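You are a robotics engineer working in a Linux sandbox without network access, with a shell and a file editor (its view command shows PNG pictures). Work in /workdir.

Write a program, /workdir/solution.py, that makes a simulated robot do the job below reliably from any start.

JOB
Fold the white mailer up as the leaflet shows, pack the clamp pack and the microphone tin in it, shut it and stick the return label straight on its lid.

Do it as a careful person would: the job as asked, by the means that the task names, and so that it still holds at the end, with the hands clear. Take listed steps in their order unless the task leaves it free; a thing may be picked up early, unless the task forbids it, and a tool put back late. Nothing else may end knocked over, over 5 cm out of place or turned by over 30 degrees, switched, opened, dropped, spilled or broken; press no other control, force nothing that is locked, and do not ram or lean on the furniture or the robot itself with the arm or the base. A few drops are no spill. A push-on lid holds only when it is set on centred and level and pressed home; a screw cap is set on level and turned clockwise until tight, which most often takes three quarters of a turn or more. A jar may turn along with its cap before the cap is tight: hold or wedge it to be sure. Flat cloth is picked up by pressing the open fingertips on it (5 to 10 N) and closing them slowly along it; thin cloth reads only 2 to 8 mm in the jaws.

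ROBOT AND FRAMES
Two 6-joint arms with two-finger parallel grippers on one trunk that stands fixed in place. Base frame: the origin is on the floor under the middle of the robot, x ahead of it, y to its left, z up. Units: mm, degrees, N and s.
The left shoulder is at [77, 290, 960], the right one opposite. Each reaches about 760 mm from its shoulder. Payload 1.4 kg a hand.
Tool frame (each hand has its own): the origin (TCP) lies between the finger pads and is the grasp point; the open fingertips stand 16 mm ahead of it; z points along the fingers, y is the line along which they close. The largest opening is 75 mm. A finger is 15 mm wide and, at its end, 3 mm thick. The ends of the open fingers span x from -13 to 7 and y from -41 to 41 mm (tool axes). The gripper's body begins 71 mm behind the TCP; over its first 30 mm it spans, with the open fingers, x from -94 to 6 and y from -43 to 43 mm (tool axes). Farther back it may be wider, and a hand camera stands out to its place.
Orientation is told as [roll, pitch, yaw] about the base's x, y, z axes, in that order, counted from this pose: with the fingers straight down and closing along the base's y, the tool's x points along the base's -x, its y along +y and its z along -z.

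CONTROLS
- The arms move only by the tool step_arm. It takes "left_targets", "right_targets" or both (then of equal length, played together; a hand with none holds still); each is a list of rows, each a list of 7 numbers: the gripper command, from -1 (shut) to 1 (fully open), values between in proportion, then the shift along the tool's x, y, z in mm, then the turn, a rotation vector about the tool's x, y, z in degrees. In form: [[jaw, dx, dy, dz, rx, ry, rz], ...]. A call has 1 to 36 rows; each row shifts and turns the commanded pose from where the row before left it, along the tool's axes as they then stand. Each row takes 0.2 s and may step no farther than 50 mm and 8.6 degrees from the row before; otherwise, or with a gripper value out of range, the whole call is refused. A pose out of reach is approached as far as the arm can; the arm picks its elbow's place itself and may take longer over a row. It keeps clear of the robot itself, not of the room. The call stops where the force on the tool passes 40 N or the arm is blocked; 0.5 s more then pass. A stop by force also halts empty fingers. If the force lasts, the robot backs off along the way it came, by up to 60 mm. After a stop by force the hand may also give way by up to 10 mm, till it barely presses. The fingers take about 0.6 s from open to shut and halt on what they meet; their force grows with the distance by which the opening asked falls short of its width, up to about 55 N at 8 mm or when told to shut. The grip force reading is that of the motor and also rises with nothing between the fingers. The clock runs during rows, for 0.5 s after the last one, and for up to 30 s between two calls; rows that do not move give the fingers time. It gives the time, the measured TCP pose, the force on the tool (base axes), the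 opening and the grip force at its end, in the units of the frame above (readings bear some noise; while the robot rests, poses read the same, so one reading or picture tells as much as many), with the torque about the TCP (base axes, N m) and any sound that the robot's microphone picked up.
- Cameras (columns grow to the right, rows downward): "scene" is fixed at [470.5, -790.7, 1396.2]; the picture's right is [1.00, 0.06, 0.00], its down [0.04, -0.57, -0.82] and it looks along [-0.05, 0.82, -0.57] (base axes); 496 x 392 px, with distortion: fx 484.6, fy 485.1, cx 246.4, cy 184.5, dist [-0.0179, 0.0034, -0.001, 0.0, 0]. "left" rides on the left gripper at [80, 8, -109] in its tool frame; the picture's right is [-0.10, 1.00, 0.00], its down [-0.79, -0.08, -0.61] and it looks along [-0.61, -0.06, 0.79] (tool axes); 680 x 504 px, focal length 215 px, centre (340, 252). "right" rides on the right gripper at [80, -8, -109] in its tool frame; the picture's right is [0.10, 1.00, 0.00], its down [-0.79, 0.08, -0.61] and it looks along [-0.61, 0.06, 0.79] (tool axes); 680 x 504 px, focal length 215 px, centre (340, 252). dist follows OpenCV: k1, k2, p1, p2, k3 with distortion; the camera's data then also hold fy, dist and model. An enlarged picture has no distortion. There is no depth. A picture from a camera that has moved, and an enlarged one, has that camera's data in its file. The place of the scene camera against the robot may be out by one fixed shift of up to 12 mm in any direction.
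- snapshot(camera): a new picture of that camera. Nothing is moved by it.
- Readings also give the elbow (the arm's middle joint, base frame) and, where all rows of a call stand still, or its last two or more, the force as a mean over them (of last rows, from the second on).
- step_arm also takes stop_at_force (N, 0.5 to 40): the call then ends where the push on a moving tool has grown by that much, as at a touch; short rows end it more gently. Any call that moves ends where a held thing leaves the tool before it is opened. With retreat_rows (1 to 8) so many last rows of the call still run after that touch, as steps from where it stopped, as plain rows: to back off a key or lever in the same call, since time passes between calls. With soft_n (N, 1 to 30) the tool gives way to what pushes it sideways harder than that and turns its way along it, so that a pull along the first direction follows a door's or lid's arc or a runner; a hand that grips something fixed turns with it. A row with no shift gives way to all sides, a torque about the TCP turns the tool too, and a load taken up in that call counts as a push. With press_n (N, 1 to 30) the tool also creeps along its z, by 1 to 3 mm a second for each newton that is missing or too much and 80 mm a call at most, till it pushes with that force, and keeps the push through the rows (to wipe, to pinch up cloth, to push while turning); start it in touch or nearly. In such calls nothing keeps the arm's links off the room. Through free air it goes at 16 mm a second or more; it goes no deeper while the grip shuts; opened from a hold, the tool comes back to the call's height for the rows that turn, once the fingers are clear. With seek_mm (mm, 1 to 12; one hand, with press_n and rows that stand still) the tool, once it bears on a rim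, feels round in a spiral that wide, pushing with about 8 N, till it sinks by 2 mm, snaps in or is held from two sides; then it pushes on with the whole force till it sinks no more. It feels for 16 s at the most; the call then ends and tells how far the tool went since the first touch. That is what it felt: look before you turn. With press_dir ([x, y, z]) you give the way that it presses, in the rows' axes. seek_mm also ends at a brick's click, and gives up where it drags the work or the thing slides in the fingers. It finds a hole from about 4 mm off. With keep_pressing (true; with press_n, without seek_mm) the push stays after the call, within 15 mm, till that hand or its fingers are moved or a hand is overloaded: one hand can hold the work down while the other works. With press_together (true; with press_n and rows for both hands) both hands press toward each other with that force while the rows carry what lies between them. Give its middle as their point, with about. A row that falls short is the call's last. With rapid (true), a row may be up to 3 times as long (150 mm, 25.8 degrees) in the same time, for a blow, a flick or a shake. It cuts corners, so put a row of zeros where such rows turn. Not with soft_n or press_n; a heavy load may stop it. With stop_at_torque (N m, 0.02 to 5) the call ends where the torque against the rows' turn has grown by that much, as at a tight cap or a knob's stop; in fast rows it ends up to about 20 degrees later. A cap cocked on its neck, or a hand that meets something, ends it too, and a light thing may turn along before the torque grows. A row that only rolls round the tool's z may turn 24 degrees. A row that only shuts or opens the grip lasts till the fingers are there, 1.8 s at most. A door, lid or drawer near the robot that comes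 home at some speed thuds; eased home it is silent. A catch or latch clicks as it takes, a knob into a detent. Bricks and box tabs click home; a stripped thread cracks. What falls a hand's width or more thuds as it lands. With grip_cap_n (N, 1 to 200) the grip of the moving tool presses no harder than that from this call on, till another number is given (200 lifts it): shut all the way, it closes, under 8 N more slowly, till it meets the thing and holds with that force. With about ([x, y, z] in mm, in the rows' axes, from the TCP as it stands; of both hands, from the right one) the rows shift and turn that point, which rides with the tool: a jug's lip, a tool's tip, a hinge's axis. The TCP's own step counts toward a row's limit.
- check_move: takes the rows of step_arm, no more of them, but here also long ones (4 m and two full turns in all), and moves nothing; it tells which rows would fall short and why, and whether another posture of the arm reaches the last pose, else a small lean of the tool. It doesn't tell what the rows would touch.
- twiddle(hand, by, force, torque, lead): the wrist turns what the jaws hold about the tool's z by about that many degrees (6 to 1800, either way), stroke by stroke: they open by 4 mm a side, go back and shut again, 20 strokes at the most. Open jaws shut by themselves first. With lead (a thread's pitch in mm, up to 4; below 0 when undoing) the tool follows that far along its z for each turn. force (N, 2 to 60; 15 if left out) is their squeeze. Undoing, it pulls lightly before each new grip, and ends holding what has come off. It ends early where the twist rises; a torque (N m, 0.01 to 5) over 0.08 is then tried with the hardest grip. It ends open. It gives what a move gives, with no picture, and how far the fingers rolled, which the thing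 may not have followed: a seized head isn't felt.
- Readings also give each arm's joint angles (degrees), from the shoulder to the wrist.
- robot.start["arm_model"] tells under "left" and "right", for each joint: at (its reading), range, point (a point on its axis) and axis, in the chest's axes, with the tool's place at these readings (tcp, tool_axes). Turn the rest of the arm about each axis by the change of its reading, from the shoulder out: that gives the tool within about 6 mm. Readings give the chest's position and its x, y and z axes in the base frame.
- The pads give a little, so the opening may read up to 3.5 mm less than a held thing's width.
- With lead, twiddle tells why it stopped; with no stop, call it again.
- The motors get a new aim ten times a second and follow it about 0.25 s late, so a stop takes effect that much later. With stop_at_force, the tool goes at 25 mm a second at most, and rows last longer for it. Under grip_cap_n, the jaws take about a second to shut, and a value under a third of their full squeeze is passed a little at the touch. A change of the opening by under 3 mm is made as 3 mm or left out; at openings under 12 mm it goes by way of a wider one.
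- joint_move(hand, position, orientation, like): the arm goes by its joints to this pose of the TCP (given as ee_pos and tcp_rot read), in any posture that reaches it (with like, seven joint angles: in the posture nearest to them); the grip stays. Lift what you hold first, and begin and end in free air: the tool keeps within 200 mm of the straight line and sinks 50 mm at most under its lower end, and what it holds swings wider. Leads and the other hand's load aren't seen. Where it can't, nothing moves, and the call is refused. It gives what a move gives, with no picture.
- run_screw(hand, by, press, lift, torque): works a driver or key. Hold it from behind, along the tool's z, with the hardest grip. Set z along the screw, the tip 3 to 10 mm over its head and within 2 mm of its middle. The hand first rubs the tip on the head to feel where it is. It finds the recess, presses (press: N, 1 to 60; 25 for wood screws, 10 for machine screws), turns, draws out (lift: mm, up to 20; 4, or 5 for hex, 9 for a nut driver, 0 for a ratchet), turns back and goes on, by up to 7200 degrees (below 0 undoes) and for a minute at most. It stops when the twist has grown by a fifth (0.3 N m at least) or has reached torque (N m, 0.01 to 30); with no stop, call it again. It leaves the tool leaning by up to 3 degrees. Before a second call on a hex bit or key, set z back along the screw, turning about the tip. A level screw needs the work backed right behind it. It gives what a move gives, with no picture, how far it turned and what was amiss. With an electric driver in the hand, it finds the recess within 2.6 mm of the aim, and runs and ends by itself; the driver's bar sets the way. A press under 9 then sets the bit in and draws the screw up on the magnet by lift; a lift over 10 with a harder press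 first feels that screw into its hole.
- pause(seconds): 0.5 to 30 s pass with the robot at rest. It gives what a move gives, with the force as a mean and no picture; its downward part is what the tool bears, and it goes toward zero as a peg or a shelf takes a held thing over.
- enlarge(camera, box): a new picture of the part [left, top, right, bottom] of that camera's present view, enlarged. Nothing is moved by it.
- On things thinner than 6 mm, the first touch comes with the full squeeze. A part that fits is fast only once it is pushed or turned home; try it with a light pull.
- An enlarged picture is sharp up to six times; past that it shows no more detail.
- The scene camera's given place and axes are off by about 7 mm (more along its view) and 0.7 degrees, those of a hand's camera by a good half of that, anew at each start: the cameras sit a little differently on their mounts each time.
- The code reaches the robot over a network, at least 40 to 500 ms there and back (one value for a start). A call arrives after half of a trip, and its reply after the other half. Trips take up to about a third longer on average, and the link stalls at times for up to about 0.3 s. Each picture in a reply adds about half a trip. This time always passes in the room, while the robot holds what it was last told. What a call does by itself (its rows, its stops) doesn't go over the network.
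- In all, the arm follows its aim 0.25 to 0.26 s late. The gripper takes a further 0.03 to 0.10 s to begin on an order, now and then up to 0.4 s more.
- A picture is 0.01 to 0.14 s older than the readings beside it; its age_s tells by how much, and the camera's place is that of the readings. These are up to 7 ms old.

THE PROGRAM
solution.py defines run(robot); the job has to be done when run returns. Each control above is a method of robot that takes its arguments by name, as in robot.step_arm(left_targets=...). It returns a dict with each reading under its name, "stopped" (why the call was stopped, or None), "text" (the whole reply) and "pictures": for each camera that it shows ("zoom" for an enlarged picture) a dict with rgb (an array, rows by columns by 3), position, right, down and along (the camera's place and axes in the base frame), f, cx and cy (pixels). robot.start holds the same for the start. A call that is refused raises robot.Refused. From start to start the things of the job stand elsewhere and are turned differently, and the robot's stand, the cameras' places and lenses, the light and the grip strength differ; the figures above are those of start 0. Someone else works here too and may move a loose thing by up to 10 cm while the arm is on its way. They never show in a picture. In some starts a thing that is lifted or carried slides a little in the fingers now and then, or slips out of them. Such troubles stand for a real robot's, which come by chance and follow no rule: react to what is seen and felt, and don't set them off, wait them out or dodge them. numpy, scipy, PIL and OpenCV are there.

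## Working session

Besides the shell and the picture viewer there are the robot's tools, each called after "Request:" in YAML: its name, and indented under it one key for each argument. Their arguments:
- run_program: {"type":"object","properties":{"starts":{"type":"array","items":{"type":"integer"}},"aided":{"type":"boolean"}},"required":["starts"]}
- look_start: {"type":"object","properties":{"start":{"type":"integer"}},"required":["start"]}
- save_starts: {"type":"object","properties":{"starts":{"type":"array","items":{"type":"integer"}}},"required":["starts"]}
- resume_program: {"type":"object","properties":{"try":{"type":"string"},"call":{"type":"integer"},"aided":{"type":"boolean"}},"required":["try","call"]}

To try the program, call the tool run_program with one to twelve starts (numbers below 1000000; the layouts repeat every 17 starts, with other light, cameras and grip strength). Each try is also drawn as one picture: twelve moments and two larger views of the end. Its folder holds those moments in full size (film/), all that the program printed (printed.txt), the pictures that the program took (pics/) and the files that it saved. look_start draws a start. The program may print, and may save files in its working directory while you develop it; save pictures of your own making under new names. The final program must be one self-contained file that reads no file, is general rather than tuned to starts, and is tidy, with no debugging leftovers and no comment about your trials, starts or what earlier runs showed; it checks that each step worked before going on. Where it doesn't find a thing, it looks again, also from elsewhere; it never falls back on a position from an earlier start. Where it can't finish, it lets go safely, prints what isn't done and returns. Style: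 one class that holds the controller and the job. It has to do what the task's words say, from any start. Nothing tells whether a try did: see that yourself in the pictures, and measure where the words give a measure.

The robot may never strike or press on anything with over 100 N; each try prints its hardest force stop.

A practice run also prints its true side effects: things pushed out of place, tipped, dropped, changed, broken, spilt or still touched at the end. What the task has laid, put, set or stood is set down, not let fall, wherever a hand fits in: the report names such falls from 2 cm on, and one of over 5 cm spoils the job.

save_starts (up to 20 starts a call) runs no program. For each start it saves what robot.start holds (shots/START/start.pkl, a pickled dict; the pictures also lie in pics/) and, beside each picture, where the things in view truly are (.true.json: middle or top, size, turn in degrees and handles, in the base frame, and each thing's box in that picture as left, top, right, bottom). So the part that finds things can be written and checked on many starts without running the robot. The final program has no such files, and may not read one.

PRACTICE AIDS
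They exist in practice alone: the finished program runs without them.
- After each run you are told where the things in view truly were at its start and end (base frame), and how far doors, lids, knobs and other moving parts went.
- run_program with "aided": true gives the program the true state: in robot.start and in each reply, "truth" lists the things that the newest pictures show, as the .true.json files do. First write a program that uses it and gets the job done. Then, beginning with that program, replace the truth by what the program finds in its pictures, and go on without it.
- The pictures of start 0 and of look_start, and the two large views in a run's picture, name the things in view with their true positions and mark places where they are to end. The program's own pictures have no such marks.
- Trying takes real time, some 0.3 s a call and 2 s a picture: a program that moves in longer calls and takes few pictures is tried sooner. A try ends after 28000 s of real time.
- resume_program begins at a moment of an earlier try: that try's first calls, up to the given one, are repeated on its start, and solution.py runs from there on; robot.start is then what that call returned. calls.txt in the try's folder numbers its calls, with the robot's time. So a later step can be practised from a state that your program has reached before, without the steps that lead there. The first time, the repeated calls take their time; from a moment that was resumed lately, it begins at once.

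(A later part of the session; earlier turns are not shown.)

```bash
cd /workdir && python3 mk.py dev/all.py && cat dev/all.py mk.py && cat dev/job.py
```

```text
def experiment(s):
    s.work()
import sys,base64,glob,pickle
# mk.py exp.py [run:call]
src=''.join(open('/workdir/dev/'+f).read() for f in ('core.py','see.py','fit.py','things.py','fold.py','job.py','devtools.py'))
mark=b''
if len(sys.argv)>2:
    r,c=sys.argv[2].split(':'); d=sorted(glob.glob('/workdir/runs/'+r) or glob.glob('/workdir/runs/'+r+'*'))[-1]; S=pickle.load(open(d+'/snap.pkl','rb')); mark=pickle.dumps(S[int(c)])
src+=f'\nMARK={base64.b64encode(mark).decode()!r}\n'+open(sys.argv[1]).read()
compile(src,'solution.py','exec'); open('/workdir/solution.py','w').write(src)

    # ---------------------------------------------------------------- packing

    def pick(self, hand, name, attempt):
        """Take a thing with the hand leaning as it has to in the mailer; returns its width and the pose it is taken in."""
        p, yaw, _ = self.find(hand, name, THING_TOP)
        away, round_ = self.stance(hand, p), len(THINGS[name][0]) > 4
        if round_:
            grips = [(turn_of(away @ DOWN)[2] + a, 48) for a in (0, 45, -45, 80, -80)]
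        else:
            grips = sorted([(yaw + a, 56 if a % 180 else 40) for a in (0, 90, 180, 270)],
                           key=lambda g: np.linalg.norm(turn_of(away.T @ turn(z=g[0]) @ DOWN)) + 3 * g[1])
        grips = [(turn(z=bearing) @ turn(y=-lean) @ DOWN, width) for lean in (PACKING_LEAN, 20, 38) for bearing, width in grips]
        grips = (grip for grip in grips if self.reaches(hand, [(p + z * UP, grip[0]) for z in (100, -16, 40)]))
        grips = list(islice(grips, 1 + attempt // 2))
        if not grips:
            raise RuntimeError('the %s is out of reach' % name)
        R, width = grips[-1]
        self.go(hand, (p + 90 * UP, R), (p + 30 * UP, R), jaw=min(width + 26, OPEN), rest=1)
        self.settle(hand, p + 30 * UP, R, within=2)
        near, turned = self.refind(hand, name, p, yaw)
        R = R if round_ else turn(z=turned) @ R
        self.go(hand, *[(self.goal[hand][0] + near - p - z * UP, R) for z in (15, 36)], step=6, rest=1)
        self.settle(hand, near - 12 * UP, R, within=2, tries=2)
        self.go(hand, jaw=0, rest=2, grip_cap_n=12)
        self.say('picked', hand)
        if abs(self.width(hand) - width) > 6:
            raise RuntimeError('the fingers missed the %s' % name)
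        return self.width(hand), (near - 12 * UP, R)

    def set_down(self, hand, p, R):
        self.go(hand, (p + 23 * UP, R), *self.touch(hand, p, R, -4 * UP), step=12, rest=1)
        self.say('set', hand)
        self.go(hand, jaw=self.width(hand) + 10, rest=2, grip_cap_n=200)
        p, back = self.tip(hand)[0], -R[:, 2] * [1, 1, 0]
        self.go(hand, (p, R), (p + 10 * back + 40 * UP, R), (p + 30 * back + 110 * UP, R), step=15, rest=1)

    def put_in(self, hand, name, v, attempt):
        """Carry a thing low to the mailer and set it down in it; if the hand is stopped, the thing is put back."""
        width, (home, taken) = self.pick(hand, name, attempt)
        R = self.slanted(hand, 0, np.degrees(np.arccos(-taken[2, 2])))
        try:
            self.lift(hand, 45)
            for path in ([(-6, SIDE[hand] * 175, 50)], [(-6, SIDE[hand] * 140, 88), (-6, v, 88)]):
                self.go(hand, *[self.pose(place, R) for place in path], step=20, rest=1)
                self.say('carried', hand)
                if self.width(hand) < width - 8:
                    raise RuntimeError('the %s has slipped out of the fingers' % name)
            self.settle(hand, *self.goal[hand][:2], within=2)
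            self.set_down(hand, self.goal[hand][0] * [1, 1, 0] + (TABLE + 7) * UP, R)
        except RuntimeError:
            if self.jaw[hand] < 5 and self.width(hand) > 10:
                self.lift(hand, 95)
                self.go(hand, (home + 85 * UP, taken), step=20)
                self.set_down(hand, home, taken)
            raise

    def pack(self, name, v):
        for attempt in range(6):
            self.attempt(self.put_in, 'left', name, v, attempt)
            if self.is_packed(name, self.inspect()):
                return
        raise RuntimeError('the %s is not in the mailer' % name)

    # ---------------------------------------------------------------- the label

    def take_label(self, hand):
        """Pinch the end of the label that stands out from its feeder and peel it off; returns the hand's stance to it."""
        middle, yaw = self.find_label(hand)
        M = turn(z=yaw)
        for lean, skew in product((45, 38, 30, 22), (0, 12, 24, 32)):
            stance = turn(x=-skew) @ turn(z=90) @ DOWN
            p, R, along = middle + M @ [-29, 0, 0], M @ turn(y=-lean) @ stance, M @ turn(y=-lean) @ -UP
            above, stance = [(p - 30 * along + 40 * UP, R), (p - 30 * along, R)], turn(y=-45) @ stance
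            if self.reaches(hand, above + [(p, R), (p + M @ [0, 0, 85], R), self.pose((-10, SIDE[hand] * 150, 170), self.box_R @ stance),
                                           self.pose((-45, 0, 70), self.box_R @ stance)]):
                break
        self.log('   stance', lean, skew)
        self.go(hand, *above, jaw=44, rest=1)
        self.settle(hand, *above[1], within=2)
        middle, turned = self.refind(hand, 'return label', middle, yaw)
        M, R, shift = turn(z=turned) @ M, turn(z=turned) @ R, middle + turn(z=turned) @ M @ [-29, 0, 0] - p
        self.go(hand, (self.goal[hand][0] + shift + 30 * along, R), step=10, rest=1)
        self.settle(hand, p + shift, R, within=2, tries=2)
        p = self.goal[hand][0] + M @ turn(y=-lean) @ [10, 0, 0]
        self.go(hand, (p, R, [], 0), step=2.5, rest=2)
        self.say('pinch', hand)
        self.go(hand, (p + M @ [-8, 0, 25], R), (p + M @ [-8, 0, 75], R), step=8)
        return stance

    def show_label(self, hand, stance):
        """Show the label to the other hand's camera; returns how far it reaches past the tips, its offset and its skew."""
        R = self.box_R @ stance
        self.go(hand, self.pose((-10, SIDE[hand] * 150, 170), R))
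        sheet = self.box_R @ turn(y=-45) @ np.array([[0, 0, 1], [0, 1, 0], [-1, 0, 0]])
        for roll in (-70, -55, -40, 0):
            pose = self.pose((-12, SIDE[hand] * 15, LID_TOP + 100), turn(*(roll * -sheet[:, 0])) @ R)
            if self.reaches(hand, [pose]):
                break
        self.go(hand, pose, rest=1)
        p, shown = self.tip(hand)
        axes = shown @ R.T @ sheet
        picture = self.look_at(OTHER[hand], p + 30 * axes[:, 0], 85)
        score, middle, skew = self.match(picture, 'return label', p + 30 * axes[:, 0], 25, 1, range(-25, 26), axes)
        along, across, _ = (middle - p) @ axes
        self.log('   held %.2f' % score, roll, along, across, skew)
        if score < 0.27:
            raise RuntimeError('the label is not in the fingers')
        along, across, _ = turn(z=-skew) @ [along, across, 0]
        return along + 42.5, across, turn(*(-skew * sheet[:, 2])) @ R

    def stick_label(self, hand):
        """Lay the label on the lid from its far end, hold it there with the other hand and let go."""
        other = OTHER[hand]
        length, v, R = self.show_label(hand, self.take_label(hand))
        self.go(hand, self.pose((-12, 0, LID_TOP + 90), R), rest=1)
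        self.see([self.view(other)])
        slopes = np.radians([65, 48, 35, 20, 6])
        arc = [self.pose((45 - length * np.cos(a), -v, LID_TOP + length * np.sin(a)), R) for a in slopes]
        self.go(hand, arc[0], step=8, rest=1)
        self.settle(hand, *arc[0][:2], within=1.5)
        self.say('over', hand)
        self.go(hand, *[(p + self.goal[hand][0] - arc[0][0], R) for p, *_ in arc[1:]], step=5, rest=1)
        self.say('laid', hand)
        finger = self.slanted(other, 52, -12, 45)
        self.go(other, self.pose((18, SIDE[other] * 60, 140), finger), self.pose((18, 0, LID_TOP + 20), finger), jaw=0, rest=1)
        self.settle(other, *self.goal[other][:2], within=3, tries=1)
        self.go(other, *self.touch(other, *self.pose((18, 0, LID_TOP + 2), finger, -6 * UP)), rest=2)
        self.go(hand, jaw=12, rest=2)
        self.go(hand, self.pose((-55, 0, LID_TOP + 16), R), self.pose((-75, 0, LID_TOP + 36), R), step=6)
        self.go(hand, self.pose((-60, SIDE[hand] * 110, 130), R))
        self.aside(hand, 0)
        self.lift(other, 120)

    def label_on_lid(self):
        """The turn of the label on the lid, told by the strokes of its print; None if the lid is bare."""
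        pictures = self.inspect('lid')[1::2]
        grid = np.stack(np.meshgrid(np.arange(-40, 43, 0.4), np.arange(-52, 52, 0.4), LID_TOP + 0.5, indexing='ij'), -1)[:, :, 0]
        ink = strokes = 0
        for picture in pictures:
            level = np.nan_to_num(self.sample(self.tones(picture)[0][..., 1], self.project(picture, grid @ self.box_R.T + self.box_p)))
            along, across = np.gradient(level / np.median(level))
            ink += np.mean(np.hypot(along, across) > 0.04) / len(pictures)
            strokes += np.sum((along + 1j * across) ** 4)
        self.log('   on lid %.3f' % ink, np.angle(strokes, deg=True) / 4)
        return np.angle(strokes, deg=True) / 4 if ink > 0.02 else None

    def smooth_label(self, hand):
        """Press the label down all over."""
        R = self.slanted(hand, 12, 10, 0)
        self.go(hand, self.pose((0, 0, 120), R), self.pose((0, 0, LID_TOP + 16), R), jaw=24, rest=1)
        self.settle(hand, *self.goal[hand][:2], within=2, tries=2)
        for u in (0, 17, 34, -17, -34):
            self.go(hand, *self.touch(hand, *self.pose((u, 0, LID_TOP + 2), R, -7 * UP)), rest=2)
            self.go(hand, self.pose((u, 0, LID_TOP + 14), R))
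        self.lift(hand, 120)

    def label(self):
        for _ in range(4):
            self.attempt(self.stick_label, 'right')
            if self.label_on_lid() is not None:
                self.attempt(self.smooth_label, 'left')
                skew = self.label_on_lid()
                if skew is None or abs(skew) > 6 or self.angle['lid'] < 84:
                    break
                return
        raise RuntimeError('the label is not straight on the shut lid')

    # ---------------------------------------------------------------- the job

    def inspect(self, *doubtful):
        """Put the free hands aside and look at the mailer, twice with each if panels are in doubt; returns the pictures."""
        pictures = []
        for h in sorted(HANDS, key=lambda h: abs(self.local(self.tip(h)[0])[1])):
            if h not in self.grips:
                rolled = abs(self.box_R[:, 1] @ self.goal[h][1][:, 0]) > 0.4
                if doubtful:
                    self.aside(h, *([80] if rolled else [0, 80]))
                    pictures.append(self.view(h))
                self.aside(h, *([80, 0] if rolled and not doubtful else [0]))
                pictures.append(self.view(h))
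        self.see(pictures, *doubtful)
        return pictures

    def let_go(self, *hands):
        """Open the fingers and draw the hands back the way that they came, a hand that holds the mailer last."""
        for h in sorted(hands, key=lambda h: h in self.grips):
            self.grips.pop(h, None)
            p, R = self.tip(h)
            back = unit(UP - R[:, 2])
            for step in (dict(jaw=min(OPEN, self.width(h) + 25), rest=2, grip_cap_n=200), dict(step=15)):
                with suppress(RuntimeError):
                    self.go(h, (p + ('step' in step) * max(60, (TABLE + 130 - p[2]) / back[2]) * back, R), **step)

    def attempt(self, step, *arguments, hands=HANDS):
        """Run a step; if it meets with trouble, these hands let go."""
        try:
            step(*arguments)
            return True
        except RuntimeError as trouble:
            print('trouble:', trouble)
            self.say('trouble in %s: %s' % (getattr(step, '__name__', ''), trouble), *HANDS)
            self.let_go(*hands)
            return False

    def achieve(self, panel, least, step, *arguments, tries=4, also=()):
        """Repeat a step till the pictures show the panel at this angle at least."""
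        for _ in range(tries):
            self.attempt(step, *arguments)
            self.inspect(panel, *also)
            self.say('> ' + panel)
            if self.angle[panel] >= least:
                return
        raise RuntimeError('the %s is not folded' % panel)

    def steady(self, hand, by, place):
        """Have this hand, and no other, hold the mailer by its front wall, at this place."""
        if OTHER[hand] in self.grips or self.grips.get(hand, by) not in (self.by_front, self.by_rim):
            for h in list(self.grips):
                self.release(h)
            self.inspect()
        if hand not in self.grips:
            self.aside(hand, 80)
            self.grip(hand, by, self.angle['front'])
        elif self.grips[hand] != by:
            self.go(hand, self.grips[hand](hand, 90), jaw=26, rest=2)
            self.go(hand, by(hand, 90), rest=1)
            self.clamp(hand, by)
        self.bring(hand, 90, place)

    def bring(self, hand, angle, place):
        if np.linalg.norm(place - self.box_p) > 12 or abs(turn_of(self.box_R)[2]) > 4:
            self.carry(hand, angle, place)
            self.inspect()

    def take_bearings(self):
        for _ in range(3):
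            self.locate_blank()
            if self.attempt(self.calibrate):
                return
        raise RuntimeError('the hands cannot be gauged against the blank')

    def square_blank(self):
        """Steer the flat blank to the working place, unless it lies there."""
        for press in (6, 7, 9, 11, 7, 11):
            target = self.place_for(378, -8)
            self.log('target', target, 'from', self.box_p, turn_of(self.box_R)[2])
            if np.linalg.norm(target - self.box_p) < 18 and abs(turn_of(self.box_R)[2]) < 6:
                return
            self.attempt(self.steer, target, press)
            self.locate_blank()
        if np.linalg.norm(target - self.box_p) > 28 or abs(turn_of(self.box_R)[2]) > 10:
            raise RuntimeError('the blank cannot be brought to the working place')

    def prise_front(self):
        if np.linalg.norm(self.place_for(378, -8) - self.box_p) > 28 or abs(turn_of(self.box_R)[2]) > 10:
            self.square_blank()
        self.prise('right', (-109, -45), (-1, 0), (0, -1), 44)
        self.angle['front'] = 20

    def front_ear(self, hand):
        holder, place = OTHER[hand], self.place_for(378, -8)
        by = self.by_front if place[0] > 345 else self.by_rim
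        self.steady(holder, by, place)
        self.go(holder, by(holder, 82, 6))
        self.angle['front'] = 82
        self.fold_ear(hand, 'front')
        self.go(holder, by(holder, 90, 3))
        self.angle['front'] = 90

    def back_ear(self, hand):
        spots = [(u, -220) for u in (80, 130, 180)] * (hand == 'right')
        self.steady(OTHER[hand], self.by_front, self.place_for(378, -8, hand=spots))
        if self.angle[hand + ' back ear'] < 25:
            self.crease_ear(hand, OTHER[hand])
        else:
            self.fold_ear(hand, 'back')

    def raise_back(self):
        if 'right' in self.grips:
            self.let_go('right')
            self.inspect('back')
        self.steady('left', self.by_rim, self.place_for(352, -8))
        self.go('left', self.by_rim('left', 90, 5))
        self.inspect('back')
        self.lift_back('right')
        self.release('left')

    def hold_for_side(self, hand):
        """Hold the mailer where this hand can roll its wall: for the left one by a back ear, then by the latched left wall."""
        if hand == 'left':
            if self.grips.get('right') != self.by_ear:
                self.achieve('back', 72, self.raise_back)
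                self.bring('right', 85, self.place_for(390, -8, back=100))
            return
        place = self.place_for(384, 35, back=100, left=100)
        if self.grips.get('left') != self.by_side:
            if self.box_p[0] < 365:
                if 'right' not in self.grips:
                    self.steady('right', self.by_front, place)
                self.bring('right', 89, place)
            self.grip('left', self.by_side, 90, 30)
        if 'right' in self.grips:
            self.release('right')
            self.inspect()
        self.bring('left', 90, place)

    def close_side(self, hand, tilt):
        """Roll a side wall over its ears and work it till its tab clicks into the slot."""
        holder, clicks = OTHER[hand], self.clicks
        outer, top, inner = panels = [hand + ' ' + panel for panel in ('outer', 'top', 'inner')]
        for _ in range(6):
            if sum(self.angle[panel] for panel in panels) < 225:
                ready = self.attempt(self.hold_for_side, hand) and self.attempt(self.roll_side, hand, tilt, hands=[hand])
            else:
                ready = holder in self.grips or self.attempt(self.steady, holder, self.by_front, self.place_for(384, 0, 100, 100))
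                ready = ready and self.attempt(self.over_side, hand, hands=[hand])
            if ready:
                self.attempt(self.latch, hand, clicks, hands=[hand])
            if self.clicks > clicks:
                self.angle.update({'front': 89, 'back': 89, hand + ' front ear': 89, hand + ' back ear': 89, outer: 90, top: 82, inner: 98})
                self.inspect(outer)
            else:
                self.inspect(*['back'] * (holder not in self.grips), *panels)
            self.say('> ' + outer)
            if self.clicks > clicks and self.angle[outer] > 82:
                return
        raise RuntimeError('the %s wall is not latched' % hand)

    def over_side(self, hand):
        self.go(hand, self.pose((-12, SIDE[hand] * 80, 100), self.slanted(hand, 0, 30)), jaw=44)

    def latch(self, hand, clicks):
        self.squeeze(hand)
        self.go(hand, self.pose((0, SIDE[hand] * 80, 100), self.slanted(hand, 0, 30)))
        if self.clicks == clicks:
            self.press_home(hand)

    def wing(self, hand):
        holder = OTHER[hand]
        self.steady(holder, self.by_rim, self.place_for(388, 42, back=100, left=100, right=100))
        self.go(holder, self.by_rim(holder, 90, 6))
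        self.aside(hand, 80)
        if self.angle[hand + ' wing'] < 25:
            self.crease(hand, self.by_wing, 102)
            self.angle[hand + ' wing'] = 50
        else:
            self.fold_wing(hand)

    def over_flap(self):
        """Hold the mailer with the left hand and bring the right one above the upright lid; returns its pose."""
        self.steady('left', self.by_rim, self.place_for(388, 42, back=100, left=100, right=100))
        self.go('left', self.by_rim('left', 90, 6))
        self.aside('right', 80)
        high = self.pose((40, -130, 225), self.slanted('right', 40, 0, 90))
        self.go('right', high)
        return high

    def crease_flap(self):
        high = self.over_flap()
        self.crease('right', self.by_flap, 92)
        self.angle['flap'] = 45
        self.go('right', high)

    def shut(self):
        if self.grips:
            self.release('left')
            self.inspect('lid', 'flap')
        if self.angle['lid'] > 62:
            return self.press_lid('left')
        self.back_up('left')
        self.aside('right', 0, 80)
        self.fold_flap('right')
        self.lead_in('right')
        p, R = self.tip('left')[0], self.goal['left'][1]
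        self.go('left', (p, R), (p + self.box_R @ [12, 0, 10], R), self.pose((78, 50, 110), R))
        self.press_lid('left', 'right')

    def fold_up(self):
        self.take_bearings()
        self.square_blank()
        self.take_bearings()
        self.achieve('front', 10, self.prise_front, tries=6)
        self.achieve('front', 84, self.raise_front, also=('left front ear', 'right front ear'))
        for hand in HANDS[::-1]:
            self.achieve(hand + ' front ear', 84, self.front_ear, hand)
        for hand in HANDS:
            self.achieve(hand + ' back ear', 84, self.back_ear, hand, tries=6)
        self.close_side('left', 13)
        self.close_side('right', 24)
        self.attempt(self.release, 'left')
        self.inspect()

    def close_lid(self):
        for hand in HANDS:
            self.achieve(hand + ' wing', 82, self.wing, hand, tries=6)
        self.achieve('flap', 25, self.crease_flap)
        self.achieve('lid', 85, self.shut, tries=3, also=('flap',))

    def work(self):
        steps = [('fold the mailer up', self.fold_up), ('pack the clamp pack', partial(self.pack, 'clamp pack', -29)),
                 ('pack the microphone tin', partial(self.pack, 'microphone tin', 28)), ('shut the mailer', self.close_lid),
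                 ('stick the label on', self.label)]
        try:
            while steps:
                steps[0][1]()
                steps.pop(0)
        except RuntimeError as trouble:
            print('Stopped: %s. Not done: %s.' % (trouble, ', '.join(name for name, _ in steps)))
            self.say('STOPPED %s' % trouble)
            self.let_go(*HANDS)
        for h in HANDS:
            self.attempt(partial(self.go, h, self.park(h), step=40), hands=())
```

```bash
cd /workdir && cat dev/fold.py
```

```text
    # ---------------------------------------------------------------- poses in the mailer's frame

    def pose(self, place, R, force=(0, 0, 0), lever=(0, 0, 0)):
        """A pose of the tips from a place and a force in the mailer's axes; the force acts `lever` away from them."""
        force = self.box_R @ np.array(force, float)
        return self.at(*place), R, np.r_[force, np.cross(self.box_R @ np.array(lever, float) / 1000, force)]

    def turned(self, R, w):
        return self.box_R @ turn(*w) @ self.box_R.T @ R

    def slanted(self, hand, outward, back, roll=0.0):
        """The hand leans to its own side and toward the front; its camera faces the front, or with roll 90 that side."""
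        return self.box_R @ turn(-SIDE[hand] * outward) @ turn(y=-back) @ turn(z=-SIDE[hand] * roll) @ DOWN

    def roomy(self, near, far):
        """A lean toward the robot, which has to be the less the nearer to it the mailer lies."""
        return np.interp(self.box_p[0], [340, 375], [near, far])

    def aside(self, hand, *rolls):
        """Put the hand out of the way, turned to each of these rolls in turn; with no roll its camera overlooks the mailer."""
        self.go(hand, *[self.pose((-10, SIDE[hand] * 210, 135), self.slanted(hand, 20, 5, roll)) for roll in rolls], step=40, rest=1)
        self.anchor(hand)

    def outside(self, panel, spot, angles, behind=4.0):
        """Where a fingertip stands that touches the outside of a panel at a spot of the flat blank, and the way it pushes."""
        M, t = self.frame(panel, angles)
        return M @ np.r_[spot, CARD / 2 - behind] + t, M[:, 2]

    def stiffness(self, hand, way):
        """The force per millimetre with which the arm resists a push along this direction."""
        points, axes = self.chain(hand, self.joints(hand))[2:]
        levers = np.cross(axes, (self.tip(hand)[0] - points) / 1000) @ way
        return 1e-3 / (levers ** 2 / STIFFNESS).sum()

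    def sweep(self, hand, path, stops, force, most=10.0):
        """Push a panel through these angles, the harder the more the fingertip lags; path(angle) is place, way, orientation."""
        for a, b in zip(stops, stops[1:] + stops[-1:] * 2):
            steps = [path(angle) for angle in np.linspace(a, b, int(abs(b - a) / 12) + 2)[1:]]
            self.go(hand, *[(*self.pose(place, R, force * way), *jaw) for place, way, R, *jaw in steps], step=15, rest=1)
            way = self.box_R @ steps[-1][1]
            lag = (self.goal[hand][0] - self.tip(hand)[0]) @ way
            if b == stops[-1]: self.say('sweep %.0f %.1fN lag %.0f' % (b, force, lag), hand)  # dev
            if any(np.linalg.norm(self.goal[h][0] - self.tip(h)[0]) > 24 + 8 * (h == hand) for h in HANDS):
                raise RuntimeError('the mailer gave way instead of its crease')
            if b == stops[-1] and lag < 3:
                break
            force = np.clip(force + 0.9 * lag * self.stiffness(hand, way), 0, most)
        return force

    def hold(self, hand, u, v, R, force=18.0, jaw=0.0):
        """Press the mailer to the table with shut fingertips."""
        down = self.touch(hand, *self.pose((u, v, CARD), R, -force * UP))
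        self.go(hand, self.pose((u, v, 100), R), down[0], jaw=jaw, rest=1)
        self.settle(hand, *down[0], within=3, tries=1)
        self.confirm(hand)
        self.go(hand, *down[1:])

    def lift(self, hand, height=100.0):
        p, R = self.tip(hand)[0], self.goal[hand][1]
        self.go(hand, (p, R), (np.r_[p[:2], TABLE + height], R))

    # ---------------------------------------------------------------- the flat blank

    def steer(self, target, press):
        """Slide the flat blank to a place and square to the robot, caged between two fingertips in opposite corners."""
        yaw = turn_of(self.box_R)[2]
        route = self.route(target, np.clip(yaw, -60, 60))
        above, paths, ends = {}, {}, {}
        for h in HANDS:
            flip = SIDE[h] * np.array([1 if (yaw > 0) == (abs(yaw) > 12) else -1, 1, 0])
            places = [self.at(*(flip * c)) for c in ((72, 150, 0), (70, 140, 0), (68, 132, 0), (62, 131, 0))]
            places += [p + R @ (flip * [56, 130, 0]) for p, R in route]
            for lean, roll in product((5, 12, -8, 20, -20, 28, 36, 44), (0, -80 * SIDE[h], 80 * SIDE[h])):
                poses = [(p + [0, 0, 1], self.stance(h, p, lean, 0, roll), press * np.r_[0.55 * unit(p - last + [0, 0, -1e-3])[:2], -1])
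                         for p, last in zip(places, places[:1] + places)]
                above[h] = [(poses[0][0] + [0, 0, z], poses[0][1]) for z in (90, 16)]
                if self.reaches(h, above[h] + poses + [(poses[-1][0] + [0, 0, 70], poses[-1][1])]):
                    break
            paths[h], ends[h] = self.touch(h, *poses[0]) + poses[1:], poses[-1]
        self.move(**above, jaw=dict.fromkeys(HANDS, 0), rest=1)
        for h in HANDS:
            self.settle(h, *above[h][-1], within=2.5)
        self.confirm(*HANDS)
        self.move(**paths, rest=1)
        for _ in range(2):
            self.say('steered', *HANDS)
            lag = {h: (ends[h][0] - self.tip(h)[0]) * [1, 1, 0] for h in HANDS}
            if 4 < max(map(np.linalg.norm, lag.values())) < 45:
                self.move(**{h: [(self.goal[h][0] + lag[h], *ends[h][1:])] for h in HANDS}, step=8, rest=1)
        self.move(**{h: [(self.tip(h)[0] + [0, 0, z], self.goal[h][1]) for z in (0, 12, 70)] for h in HANDS}, rest=1)

    def prise(self, hand, edge, out, camera, tilt=42.0, land=(7.0, 0.0)):
        """Raise a panel that lies on the table: one finger bears on the card past the crease, the other lifts the edge."""
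        edge, out, camera = np.r_[edge, 0.0], np.r_[out, 0.0], np.r_[camera, 0.0]
        axis = np.cross(out, UP)

        def on_toe(R, place, angle, force):
            lever = turn(*(angle * axis)) @ (out * OPEN / 2)
            return self.pose(place - lever, self.turned(R, angle * axis), force, lever)

        def on_heel(R, angle, width, press, share=0.9):
            lever = turn(*(angle * axis)) @ (-out * width / 2)
            return self.pose(edge - width * out + CARD * UP - lever, self.turned(R, angle * axis), -press * UP, share * lever)

        start = edge + land[0] * out + land[1] * camera
        for lean in (0.03, 0.15, 0.25, 0.35):
            R = self.facing(-lean * camera - UP, camera)
            down = self.touch(hand, *on_toe(R, start, -8, -4 * UP))
            down += [on_toe(R, edge - 2 * out, a, -f * UP - out) for a, f in ((-8, 4), (-3, 6))]
            if self.reaches(hand, down + [on_heel(R, -2.3, OPEN, 20, 0.2), on_heel(R, tilt + 1, OPEN, 20), on_heel(R, tilt + 3, OPEN, 0)]):
                break
        self.go(hand, on_toe(R, start + 60 * UP, -8, 0 * UP), down[0], jaw=OPEN, rest=1, grip_cap_n=200)
        self.settle(hand, *down[0], within=1.5, tries=2)
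        self.confirm(hand)
        press = min(30, 98 * self.stiffness(hand, UP))
        self.go(hand, *down[1:], on_heel(R, -2.3, OPEN, press, 0.2), step=5)
        self.go(hand, jaw=0, rest=2, grip_cap_n=0.43 * press)
        width = self.width(hand)
        self.say('pinch %.2f %.0fN %.0fN' % (lean, press, self.state[hand + '_grasp_force']), hand)
        self.go(hand, *[on_heel(R, a, width, press) for a in np.r_[4, np.linspace(11, tilt, 5)]], swing=8.3)
        self.say('tilt %.0fN' % self.state[hand + '_grasp_force'], hand)
        self.go(hand, (*on_heel(R, tilt, OPEN, 8), OPEN), jaw=self.width(hand) + 3, grip_cap_n=200, rest=1)
        p, tilted = on_heel(R, tilt, OPEN, 0)[:2]
        self.go(hand, (p, tilted), (p + 60 * UP, R))

    # ---------------------------------------------------------------- walls and ears

    def raise_front(self):
        self.aside('right', 45)
        self.hold('left', 22, 42, self.slanted('left', 39, 0, 90), 26)
        R = self.slanted('right', 27, self.roomy(0, 8), 85)

        def wall(angle):
            edge, way = self.outside('front', (-109, -45), {'front': angle}, 2)
            face = self.outside('front', (-51.4 - 43, -45), {'front': angle})[0]
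            return (edge - [0, 0, 16], unit(way + [0.4, 0, 0]), R) if angle < 75 else (face, way, R)

        self.go('right', self.pose((-105, -50, 70), R), self.pose((-120, -46, 30), R), self.pose((-120, -46, 14), R), jaw=0, rest=1)
        self.go('right', self.pose((-114, -46, 5), R), self.pose(wall(22)[0], R, (1.5, 0, 0)), step=5)
        force = self.sweep('right', wall, [22, 50, 90, 115, 138], 4)
        for force in np.arange(force + 3, 28, 3.5):
            u, _, z = self.local(self.tip('right')[0])
            place, way, _ = wall(max(135, np.degrees(np.arctan2(z - 1.5, -51.4 - u)) + 9))
            self.go('right', self.pose(place, R, force * way), rest=2)
            self.say('flat %d' % force, 'right')
            if np.linalg.norm(self.state['right_ft_force']) > 29:
                break
        self.go('right', self.pose(place, R, force * way), rest=12)
        self.say('flat', 'right')
        self.go('right', *[self.pose(wall(a)[0], R) for a in np.linspace(145, 76, 6)], step=20)
        self.lift('right')
        self.lift('left')
        self.angle.update({'front': 95, 'left front ear': -42, 'right front ear': -42})

    def tilted(self, hand, place, R, press, back, tilt):
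        """The pose of a hand that holds the mailer and has rolled it about the lower edge on that hand's side."""
        place = place + back * unit(UP - self.box_R.T @ R[:, 2])
        edge, roll = np.array([0, SIDE[hand] * 90.0, 0]), (-SIDE[hand] * tilt, 0, 0)
        return self.pose(edge + turn(*roll) @ (place - edge), self.turned(R, roll), -press * UP)

    def by_front(self, hand, angle, press=0.0, back=0.0, tilt=0.0, lean=24.0):
        """The pose of a hand that holds the front wall at this angle."""
        R = self.turned(self.slanted(hand, lean, 0, 90), (0, angle - 90, 0))
        place = self.outside('front', (-72 - lean / 3, SIDE[hand] * (57 - 0.38 * lean)), {'front': angle}, 0)[0]
        return self.tilted(hand, place, R, press, back, tilt)

    def by_rim(self, hand, angle, press=0.0, back=0.0):
        """The pose of a hand that holds the front wall and keeps out of the way of the lid."""
        return self.by_front(hand, angle, press, back, lean=42)

    def by_ear(self, hand, angle, press=0.0, back=0.0, tilt=0.0, ear=88.0, lean=-38.0):
        """The pose of a hand that holds the back wall at this angle by its ear."""
        R = self.turned(self.slanted(hand, 90 - ear, lean), (0, -angle, 0))
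        panel = hand + ' back ear'
        place = self.outside(panel, (81, SIDE[hand] * 104), {'back': angle, panel: ear}, 0)[0]
        return self.tilted(hand, place, R, press, back, tilt)

    def by_side(self, hand, angle=90.0, press=0.0, back=0.0, tilt=0.0):
        """The pose of a hand that holds the double wall on its side."""
        R = self.slanted(hand, 0, 53)
        return self.tilted(hand, np.array([2, SIDE[hand] * 80, 33]), R, press, back, tilt)

    def grip(self, hand, by, angle, jaw=40.0):
        """Take hold of a panel; by(hand, angle) is the pose for it."""
        way = [by(hand, angle, back=back) for back in (80, 45)]
        self.go(hand, *(way if self.track(hand, way, 40, 8) else way[1:]), jaw=jaw, rest=1)
        self.settle(hand, *by(hand, angle, back=45)[:2], within=3, tries=1)
        if not self.grips:
            self.confirm(hand)
        self.go(hand, by(hand, angle), step=15, rest=1)
        self.clamp(hand, by)

    def clamp(self, hand, by):
        self.go(hand, jaw=0, rest=2)
        self.grips[hand] = by
        self.say('gripped', hand)
        if self.width(hand) < 1:
            raise RuntimeError('the fingers missed the card')

    def carry(self, hand, angle, target):
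        """Slide the mailer, which this hand holds, to a place and square to the robot."""
        place = self.local(self.tip(hand)[0])
        self.box_p, self.box_R = target, np.eye(3)
        p, R = self.at(*place), self.grips[hand](hand, angle)[1]
        self.go(hand, (p, R), step=10, rest=1)
        self.settle(hand, p, R, within=4)
        self.box_p = self.box_p + (self.tip(hand)[0] - p) * [1, 1, 0]
        self.say('carried', hand)

    def release(self, hand, angle=90.0):
        by = self.grips.pop(hand, None)
        if by:
            self.go(hand, by(hand, angle), jaw=30, rest=2)
            self.go(hand, by(hand, angle, back=45), by(hand, angle, back=80))

    def fold_ear(self, hand, end, top=180):
        side, panel = SIDE[hand], '%s %s ear' % (hand, end)
        start = self.angle[panel]
        stances = {'front': ([12, 25, 36, 36, 32], [self.roomy(9, 18), self.roomy(9, 14), 8, -5, -18], [95, 85, 35, 0, 0]),
                   'back': ([33, 33, 34, 34, 25], [3, 3, 3, 6, 10], [0, 0, 0, 0, 0])}[end]

        def ear(angle, behind=5.0):
            R = self.slanted(hand, *[np.interp(angle, [-40, 0, 60, 110, 160], a) for a in stances])
            return *self.outside(panel, (80 if end == 'back' else -73, side * 116), {**self.angle, panel: angle}, behind), R

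        p, _, R = ear(start, 16)
        away = -self.box_R.T @ R[:, 2]
        self.go(hand, self.pose(p + 40 * away + 65 * UP, R), self.pose(p + 40 * away + 15 * UP, R), self.pose(p, R), jaw=0)
        self.sweep(hand, ear, [start] + [a for a in (10, 60, 120, 160) if a > start + 25] + [top], 1.5, 4)
        p, way, R = ear(top)
        away = -self.box_R.T @ R[:, 2]
        self.go(hand, self.pose(p, R), self.pose(p - 12 * way, R), self.pose(p - 15 * way + 75 * away, R))
        self.angle[panel] = 92

    def crease_ear(self, hand, holder):
        """Bend a back ear up, which the holder offers by tilting the mailer."""
        def astride(lean, v, z, jaw):
            return *self.pose((80, SIDE[hand] * v, z), self.slanted(hand, lean, 10)), jaw

        by_ear = partial(self.by_ear, lean=10)
        self.go(holder, self.by_front(holder, 90, 1, tilt=18), rest=1)
        self.go(hand, astride(45, 160, 130, OPEN), astride(50, 138, 84, OPEN), rest=1)
        self.go(hand, astride(50, 118, 60, OPEN), astride(50, 96, 54, OPEN), step=12)
        self.go(hand, astride(45, 98, 56, 0), step=1, rest=3)
        self.say('pinched', hand)
        self.move(**{holder: [self.by_front(holder, 90, 3)], hand: [by_ear(hand, 0, ear=70)]}, step=10, swing=4, rest=1)
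        self.go(hand, by_ear(hand, 0, 1, ear=102), rest=1)
        self.say('bent', hand)
        self.go(hand, by_ear(hand, 0, ear=75), by_ear(hand, 0, ear=55))
        self.go(hand, by_ear(hand, 0, ear=55), jaw=30, rest=1)
        self.go(hand, by_ear(hand, 0, back=70, ear=55))
        self.angle[hand + ' back ear'] = 52

    def lift_back(self, hand):
        """Raise the back wall by an ear; from flat the wrist needs two grips for it."""
        start = self.angle['back']
        if start < 18:
            by_ear = partial(self.by_ear, lean=np.interp(self.box_p[0], [350, 385], [-8, 0]))
            self.grip(hand, by_ear, start, 36)
            self.go(hand, *[by_ear(hand, a, 3, ear=90) for a in np.linspace(start, 60, 8)], rest=1)
            self.say('lifted', hand)
            start = 27
            self.go(hand, *[by_ear(hand, a, ear=90) for a in np.linspace(52, start, 4)])
            self.go(hand, jaw=30, rest=2)
            self.go(hand, self.by_ear(hand, start), rest=1)
            self.clamp(hand, self.by_ear)
        else:
            self.grip(hand, self.by_ear, start, 36)
        self.go(hand, *[self.by_ear(hand, a, 3) for a in np.linspace(start, 85, 8)], rest=1)
        self.angle['back'] = 85
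        self.say('swung', hand)

    def at_side(self, hand, v, z, lean, jaw, force=(0, 0), finger=-1, u=-9):
        """The pose in which one fingertip (1: the inner, -1: the outer) stands at v and z, on the hand's side of the mailer."""
        side = SIDE[hand]
        place = np.array([u, side * v, z]) + finger * (turn(-side * lean) @ [0, side, 0]) * jaw / 2
        R = self.turned(self.slanted(hand, lean, np.interp(v, [105, 170], [30, 15])), (0, 0, 1.5 * side * min(lean, 0)))
        return *self.pose(place, R, (0, side * force[0], force[1])), jaw

    def astride(self, hand, top, inner, reach, low, force):
        """The outer fingertip leans on the outer wall, `low` above the table; the other bears on the inner wall."""
        angles = {hand + ' outer': 90, hand + ' top': top, hand + ' inner': inner}
        _, v, z = self.outside(hand + ' inner', (0, SIDE[hand] * (147.1 + reach)), angles, 1.5)[0]
        across, up = 85 - SIDE[hand] * v, z - low
        return self.at_side(hand, 85, low, np.degrees(np.arctan2(up, across)), np.hypot(across, up), force)

    def raise_side(self, hand, tilt):
        """Raise a side wall from below, while the other hand tilts the mailer, get astride it and crease its top strip."""
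        side, holder = SIDE[hand], OTHER[hand]
        by, finger = self.grips[holder], partial(self.at_side, hand, finger=1, u=-16)

        def flap(outer, top, lean, jaw, force):
            p, way = self.outside(hand + ' inner', (0, side * 186), {hand + ' outer': outer, hand + ' top': top}, 3)
            return finger(side * p[1], p[2], lean, jaw, force * way[1:] * [side, 1])

        end = 295 * np.array([np.cos(np.radians(tilt - 2)), np.sin(np.radians(tilt - 2))]) - [90, 0]
        self.go(holder, by(holder, 94, 4), by(holder, 94, 4, tilt=tilt), rest=1)
        self.say('tilted', holder)
        self.go(hand, *[finger(end[0] + v, end[1] + z, 50, 0) for v, z in ((34, 40), (22, -26), (-18, -34))], step=20)
        self.say('under', hand)
        self.move(**{holder: [by(holder, 85, 7)], hand: [finger(*((175, 28) if tilt < 15 else (140, 56)), 50, 0, (-0.5, 0.5))]},
                  step=8, swing=4, rest=1)
        self.say('down', hand)
        self.go(hand, finger(132, 62, 50, 0, (-1, 1)), finger(104, 90, 52, 0, (-1, 1)), flap(88, 20, 55, 10, 1.5), step=15)
        self.go(holder, by(holder, 92, 7))
        self.angle.update({'back': 90, hand + ' outer': 88, hand + ' top': 20, hand + ' inner': 15})
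        self.say('a', hand)
        self.see([self.view(hand)], hand + ' outer')
        if self.angle[hand + ' outer'] < 50:
            raise RuntimeError('the side wall has not come up')
        self.go(hand, flap(90, 35, 58, 60, 2.5), self.astride(hand, 35, 18, 38, 34, (-4, -2)), step=10, rest=1)
        self.say('b', hand)
        self.go(hand, self.astride(hand, 60, 25, 28, 37, (-3, -4)), self.astride(hand, 85, 20, 18, 40, (-2, -6)), swing=3, rest=2)
        self.say('d', hand)

    def catch_side(self, hand):
        """Get astride a side wall that has sprung back half rolled, and push it upright."""
        holder = OTHER[hand]
        self.go(holder, self.grips[holder](holder, 86, 7))
        self.go(hand, *[self.at_side(hand, v, z, 39, 50) for v, z in ((175, 85), (150, 55))], step=20)
        self.go(hand, *[self.at_side(hand, v, z, 39, 50, (-f, 0)) for v, z, f in ((126, 30, 0), (105, 30, 1), (88, 35, 3))], step=8)
        self.go(holder, self.grips[holder](holder, 92, 7))
        self.say('a', hand)
        self.go(hand, self.at_side(hand, 85, 43, 45, 36, (-3, 0)), step=5)
        self.say('d', hand)

    def roll_side(self, hand, tilt):
        """Roll the inner wall of a side over the ears and close the fingers on it, so that its tab drops into the slot."""
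        fingers, clicks = partial(self.at_side, hand), self.clicks
        if self.angle[hand + ' top'] + self.angle[hand + ' inner'] < 45:
            self.raise_side(hand, tilt)
        else:
            self.catch_side(hand)
        self.go(hand, self.astride(hand, 90, 40, 30, 33, (-2, -3)), fingers(88, 25, -8, 33, (-1, -1)), swing=4, rest=1)
        self.say('f', hand)
        self.go(hand, fingers(88, 24, -8, 24, (-1, 0)), fingers(88, 24, -7, 14, (-1, 0)), fingers(86, 24, -2, 10), swing=1, rest=2)
        self.say('i', hand)
        self.go(hand, fingers(85, 24, 3, 10, (0, -8)), swing=3, rest=2)
        self.say('j', hand)
        self.seat_tab(hand, clicks)
        self.angle.update({hand + ' outer': 90, hand + ' top': 84, hand + ' inner': 96})

    def seat_tab(self, hand, clicks):
        """Ease the fingers and stroke the inner wall down with them, till its tab clicks."""
        fingers = partial(self.at_side, hand)
        for jaw in (11, 10, 12):
            if self.clicks > clicks:
                break
            self.go(hand, fingers(86, 28, 0, 15), rest=2)
            self.say('eased', hand)
            self.go(hand, fingers(86, 26, 3, jaw), rest=1)
            self.say('closed', hand)
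            self.go(hand, fingers(85, 18, 5, jaw, (0, -4)), step=3, rest=2)
            self.say('k', hand)

    def squeeze(self, hand):
        """Squeeze a double wall till its tab stands over the slot."""
        self.go(hand, self.pose((-9, SIDE[hand] * 80, 24), self.slanted(hand, 1, 30)), jaw=0, rest=4, grip_cap_n=22)
        self.say('squeezed', hand)
        self.go(hand, jaw=30, rest=2, grip_cap_n=200)
        self.say('open', hand)

    def press_home(self, hand):
        """Press on the top of a double wall, so that its tab goes home in the slot."""
        side, R = SIDE[hand], self.slanted(hand, 52, 25)
        self.go(hand, self.pose((-9, side * 68, 95), R), jaw=0, rest=1)
        self.go(hand, *self.touch(hand, *self.pose((-9, side * 66, 60), R, (0, 0, -12))), jaw=0, rest=3)
        self.say('pressed', hand)
        self.lift(hand, 110)

    # ---------------------------------------------------------------- the lid

    def by_wing(self, hand, angle, press=0.0, back=0.0):
        """The pose of a hand that holds a wing of the upright lid at this angle."""
        R = self.turned(self.slanted(hand, 52, 0, 90), (0, 0, SIDE[hand] * angle))
        place = self.outside(hand + ' wing', (163, SIDE[hand] * 92), {'back': 90, hand + ' wing': angle}, 0)[0]
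        return self.tilted(hand, place, R, press, back, 0)

    def by_flap(self, hand, angle, press=0.0, back=0.0):
        """The pose of a hand that holds the tuck flap of the upright lid at this angle; the lid leans back as it bends."""
        lid = -0.14 * angle
        R = self.turned(self.slanted(hand, 30, 0, 90), (0, -angle - lid, 0))
        place = self.outside('flap', (225, SIDE[hand] * 46), {'back': 90, 'lid': lid, 'flap': angle}, 0)[0]
        return self.tilted(hand, place, R, press, back, 0)

    def crease(self, hand, by, angle):
        """Take a flat panel between the fingers, bend it to this angle and let it spring back."""
        self.grip(hand, by, 0, 50)
        self.go(hand, *[by(hand, a) for a in np.linspace(0, angle, 10)], rest=1)
        self.say('bent', hand)
        self.go(hand, *[by(hand, a) for a in np.linspace(angle - 10, angle / 2, 4)])
        self.release(hand, angle / 2)

    def fold_wing(self, hand):
        """Push a creased wing round with the front finger, the other being behind the lid, and pinch it flat."""
        side = SIDE[hand]

        def finger(u, v, jaw, force=0.0):
            return *self.pose((u + jaw / 2, side * v, 110), self.slanted(hand, np.interp(v, [50, 100], [64, 52]), 0, 90), (0, -side * force, 0)), jaw

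        p, R = finger(26, 120, 44)[:2]
        self.go(hand, (p + self.box_R @ [-5, side * 25, 35], R), finger(26, 120, 44), jaw=44, rest=1)
        self.settle(hand, p, R, within=2.5, tries=2)
        self.go(hand, finger(24, 85, 44, 0.5), finger(23, 65, 42, 2.5), finger(26, 45, 34, 2.5), step=12, rest=1)
        self.say('pushed', hand)
        self.go(hand, finger(38, 36, 20, 1), finger(48, 34, 0), step=4, rest=3)
        self.say('flat', hand)
        self.go(hand, finger(30, 42, 30), finger(28, 70, 34), finger(28, 120, 34), step=15)
        self.go(hand, (p + self.box_R @ [0, side * 40, 45], R))
        self.angle[hand + ' wing'] = 91

    def back_up(self, hand):
        """Stand two fingertips behind the back wall, the lower one on the table, so that the mailer cannot slide away."""
        side, R = SIDE[hand], self.slanted(hand, 45, 0)
        lever = np.array([0, side * 20.0, -20])
        place = np.array([64, side * 25, 2]) - lever
        self.go(hand, self.pose((90, side * 150, 120), R), self.pose((78, side * 12, 45), R), jaw=56, rest=1)
        self.settle(hand, self.at(*place) + 8 * UP, R, within=1.5, tries=2)
        self.go(hand, *self.touch(hand, *self.pose(self.local(self.goal[hand][0]) - 8 * UP, R, -8 * UP, lever))[2:], rest=1)
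        self.say('block', hand)

    def corner(self, hand, lid, flap, pitch, jaw):
        """The pose with the front fingertip on the tuck flap and the other one behind or on the lid."""
        place = self.outside('flap', (245.5, 0), {'back': 90, 'lid': lid, 'flap': flap}, 1.5)[0] + turn(y=-pitch) @ [jaw / 2, 0, 2]
        return *self.pose(place, self.turned(self.slanted(hand, 34, 0, 90), (0, -pitch, 0))), jaw

    def fold_flap(self, hand):
        """Push the creased flap down till it makes a corner with the lid, and pinch that corner."""
        start = np.array([self.angle['lid'], self.angle['flap'], max(self.angle['lid'] - 8, 0)])
        lid = max(start[0] - 8, 20)
        end = np.array([lid, TUCK_BEND - 2, lid - 24])
        p, R = self.corner(hand, *start, TUCK_JAW + 15)[:2]
        self.go(hand, (p + self.box_R @ [0, SIDE[hand] * 120, 25], R), (p + 25 * UP, R), jaw=TUCK_JAW + 15, rest=1)
        self.settle(hand, p + 15 * UP, R, within=2)
        self.confirm(hand)
        self.guide(hand, [self.corner(hand, *step, TUCK_JAW + 15) for step in np.linspace(start, end, 8)]
                   + [self.corner(hand, *end, TUCK_JAW + spare) for spare in (15, 7, 0)])
        self.angle.update({'lid': lid, 'flap': TUCK_BEND})
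        self.say('pinched', hand)

    def lead_in(self, hand):
        """Lower the lid by that corner, the wrist turning with it, and watch that the flap passes inside the front wall."""
        place, jaw, aim, flap = (self.box_p, self.box_R), TUCK_JAW, self.angle['lid'], 0
        while True:
            self.see([self.view(hand)], 'lid', 'flap', play=24)
            self.say('lid %d' % aim, hand)
            lid = self.angle['lid']
            flap = max(self.angle['flap'], flap - 4) if lid > 58 else self.angle['flap']
            if lid > 64 and flap > 98 and self.tip(hand)[0][2] < TABLE + 90:
                return
            if flap < (96 if lid > 58 else 80) or aim > 76:
                raise RuntimeError('the flap does not go into the mailer')
            if flap < np.interp(lid, [30, 45, 55, 62], [106, TUCK_BEND, TUCK_BEND, 102]):
                jaw -= 3
            steps = aim + np.array([5, 10] if lid < 42 else [3] if lid > 50 and flap < 104 else [4])
            self.box_p, self.box_R = place
            self.guide(hand, [self.corner(hand, step, TUCK_BEND + 4, step - 24, jaw) for step in steps])
            self.angle.update({'lid': lid + steps[-1] - aim, 'flap': flap})
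            aim = steps[-1]

    def on_lid(self, hand, angle, press=0.0):
        place = self.outside('lid', (158.6, SIDE[hand] * 42), {'back': 90, 'lid': angle}, 2)[0]
        return self.pose(place, self.slanted(hand, 30, 8), -press * UP)

    def press_lid(self, hand, other=None):
        """Set the fingertips on the lid, so that the other hand can let go of it, and press it home."""
        p, R, load = self.on_lid(hand, self.angle['lid'], 4)
        self.go(hand, (p + self.box_R @ [10, SIDE[hand] * 20, 50], R), *self.touch(hand, p, R, load), jaw=0, rest=1)
        self.say('taken', hand)
        if other:
            p, R = self.tip(other)[0], self.goal[other][1]
            self.go(other, (p - 15 * R[:, 2], R, [], 45), (p - 45 * R[:, 2] + 35 * UP, R), step=10)
        for press in (6, 10, 15):
            self.go(hand, self.on_lid(hand, 90, press), step=5, rest=2)
            self.say('press', hand)
        self.lift(hand, 130)
        self.angle.update({'lid': 90, 'flap': 88})
```

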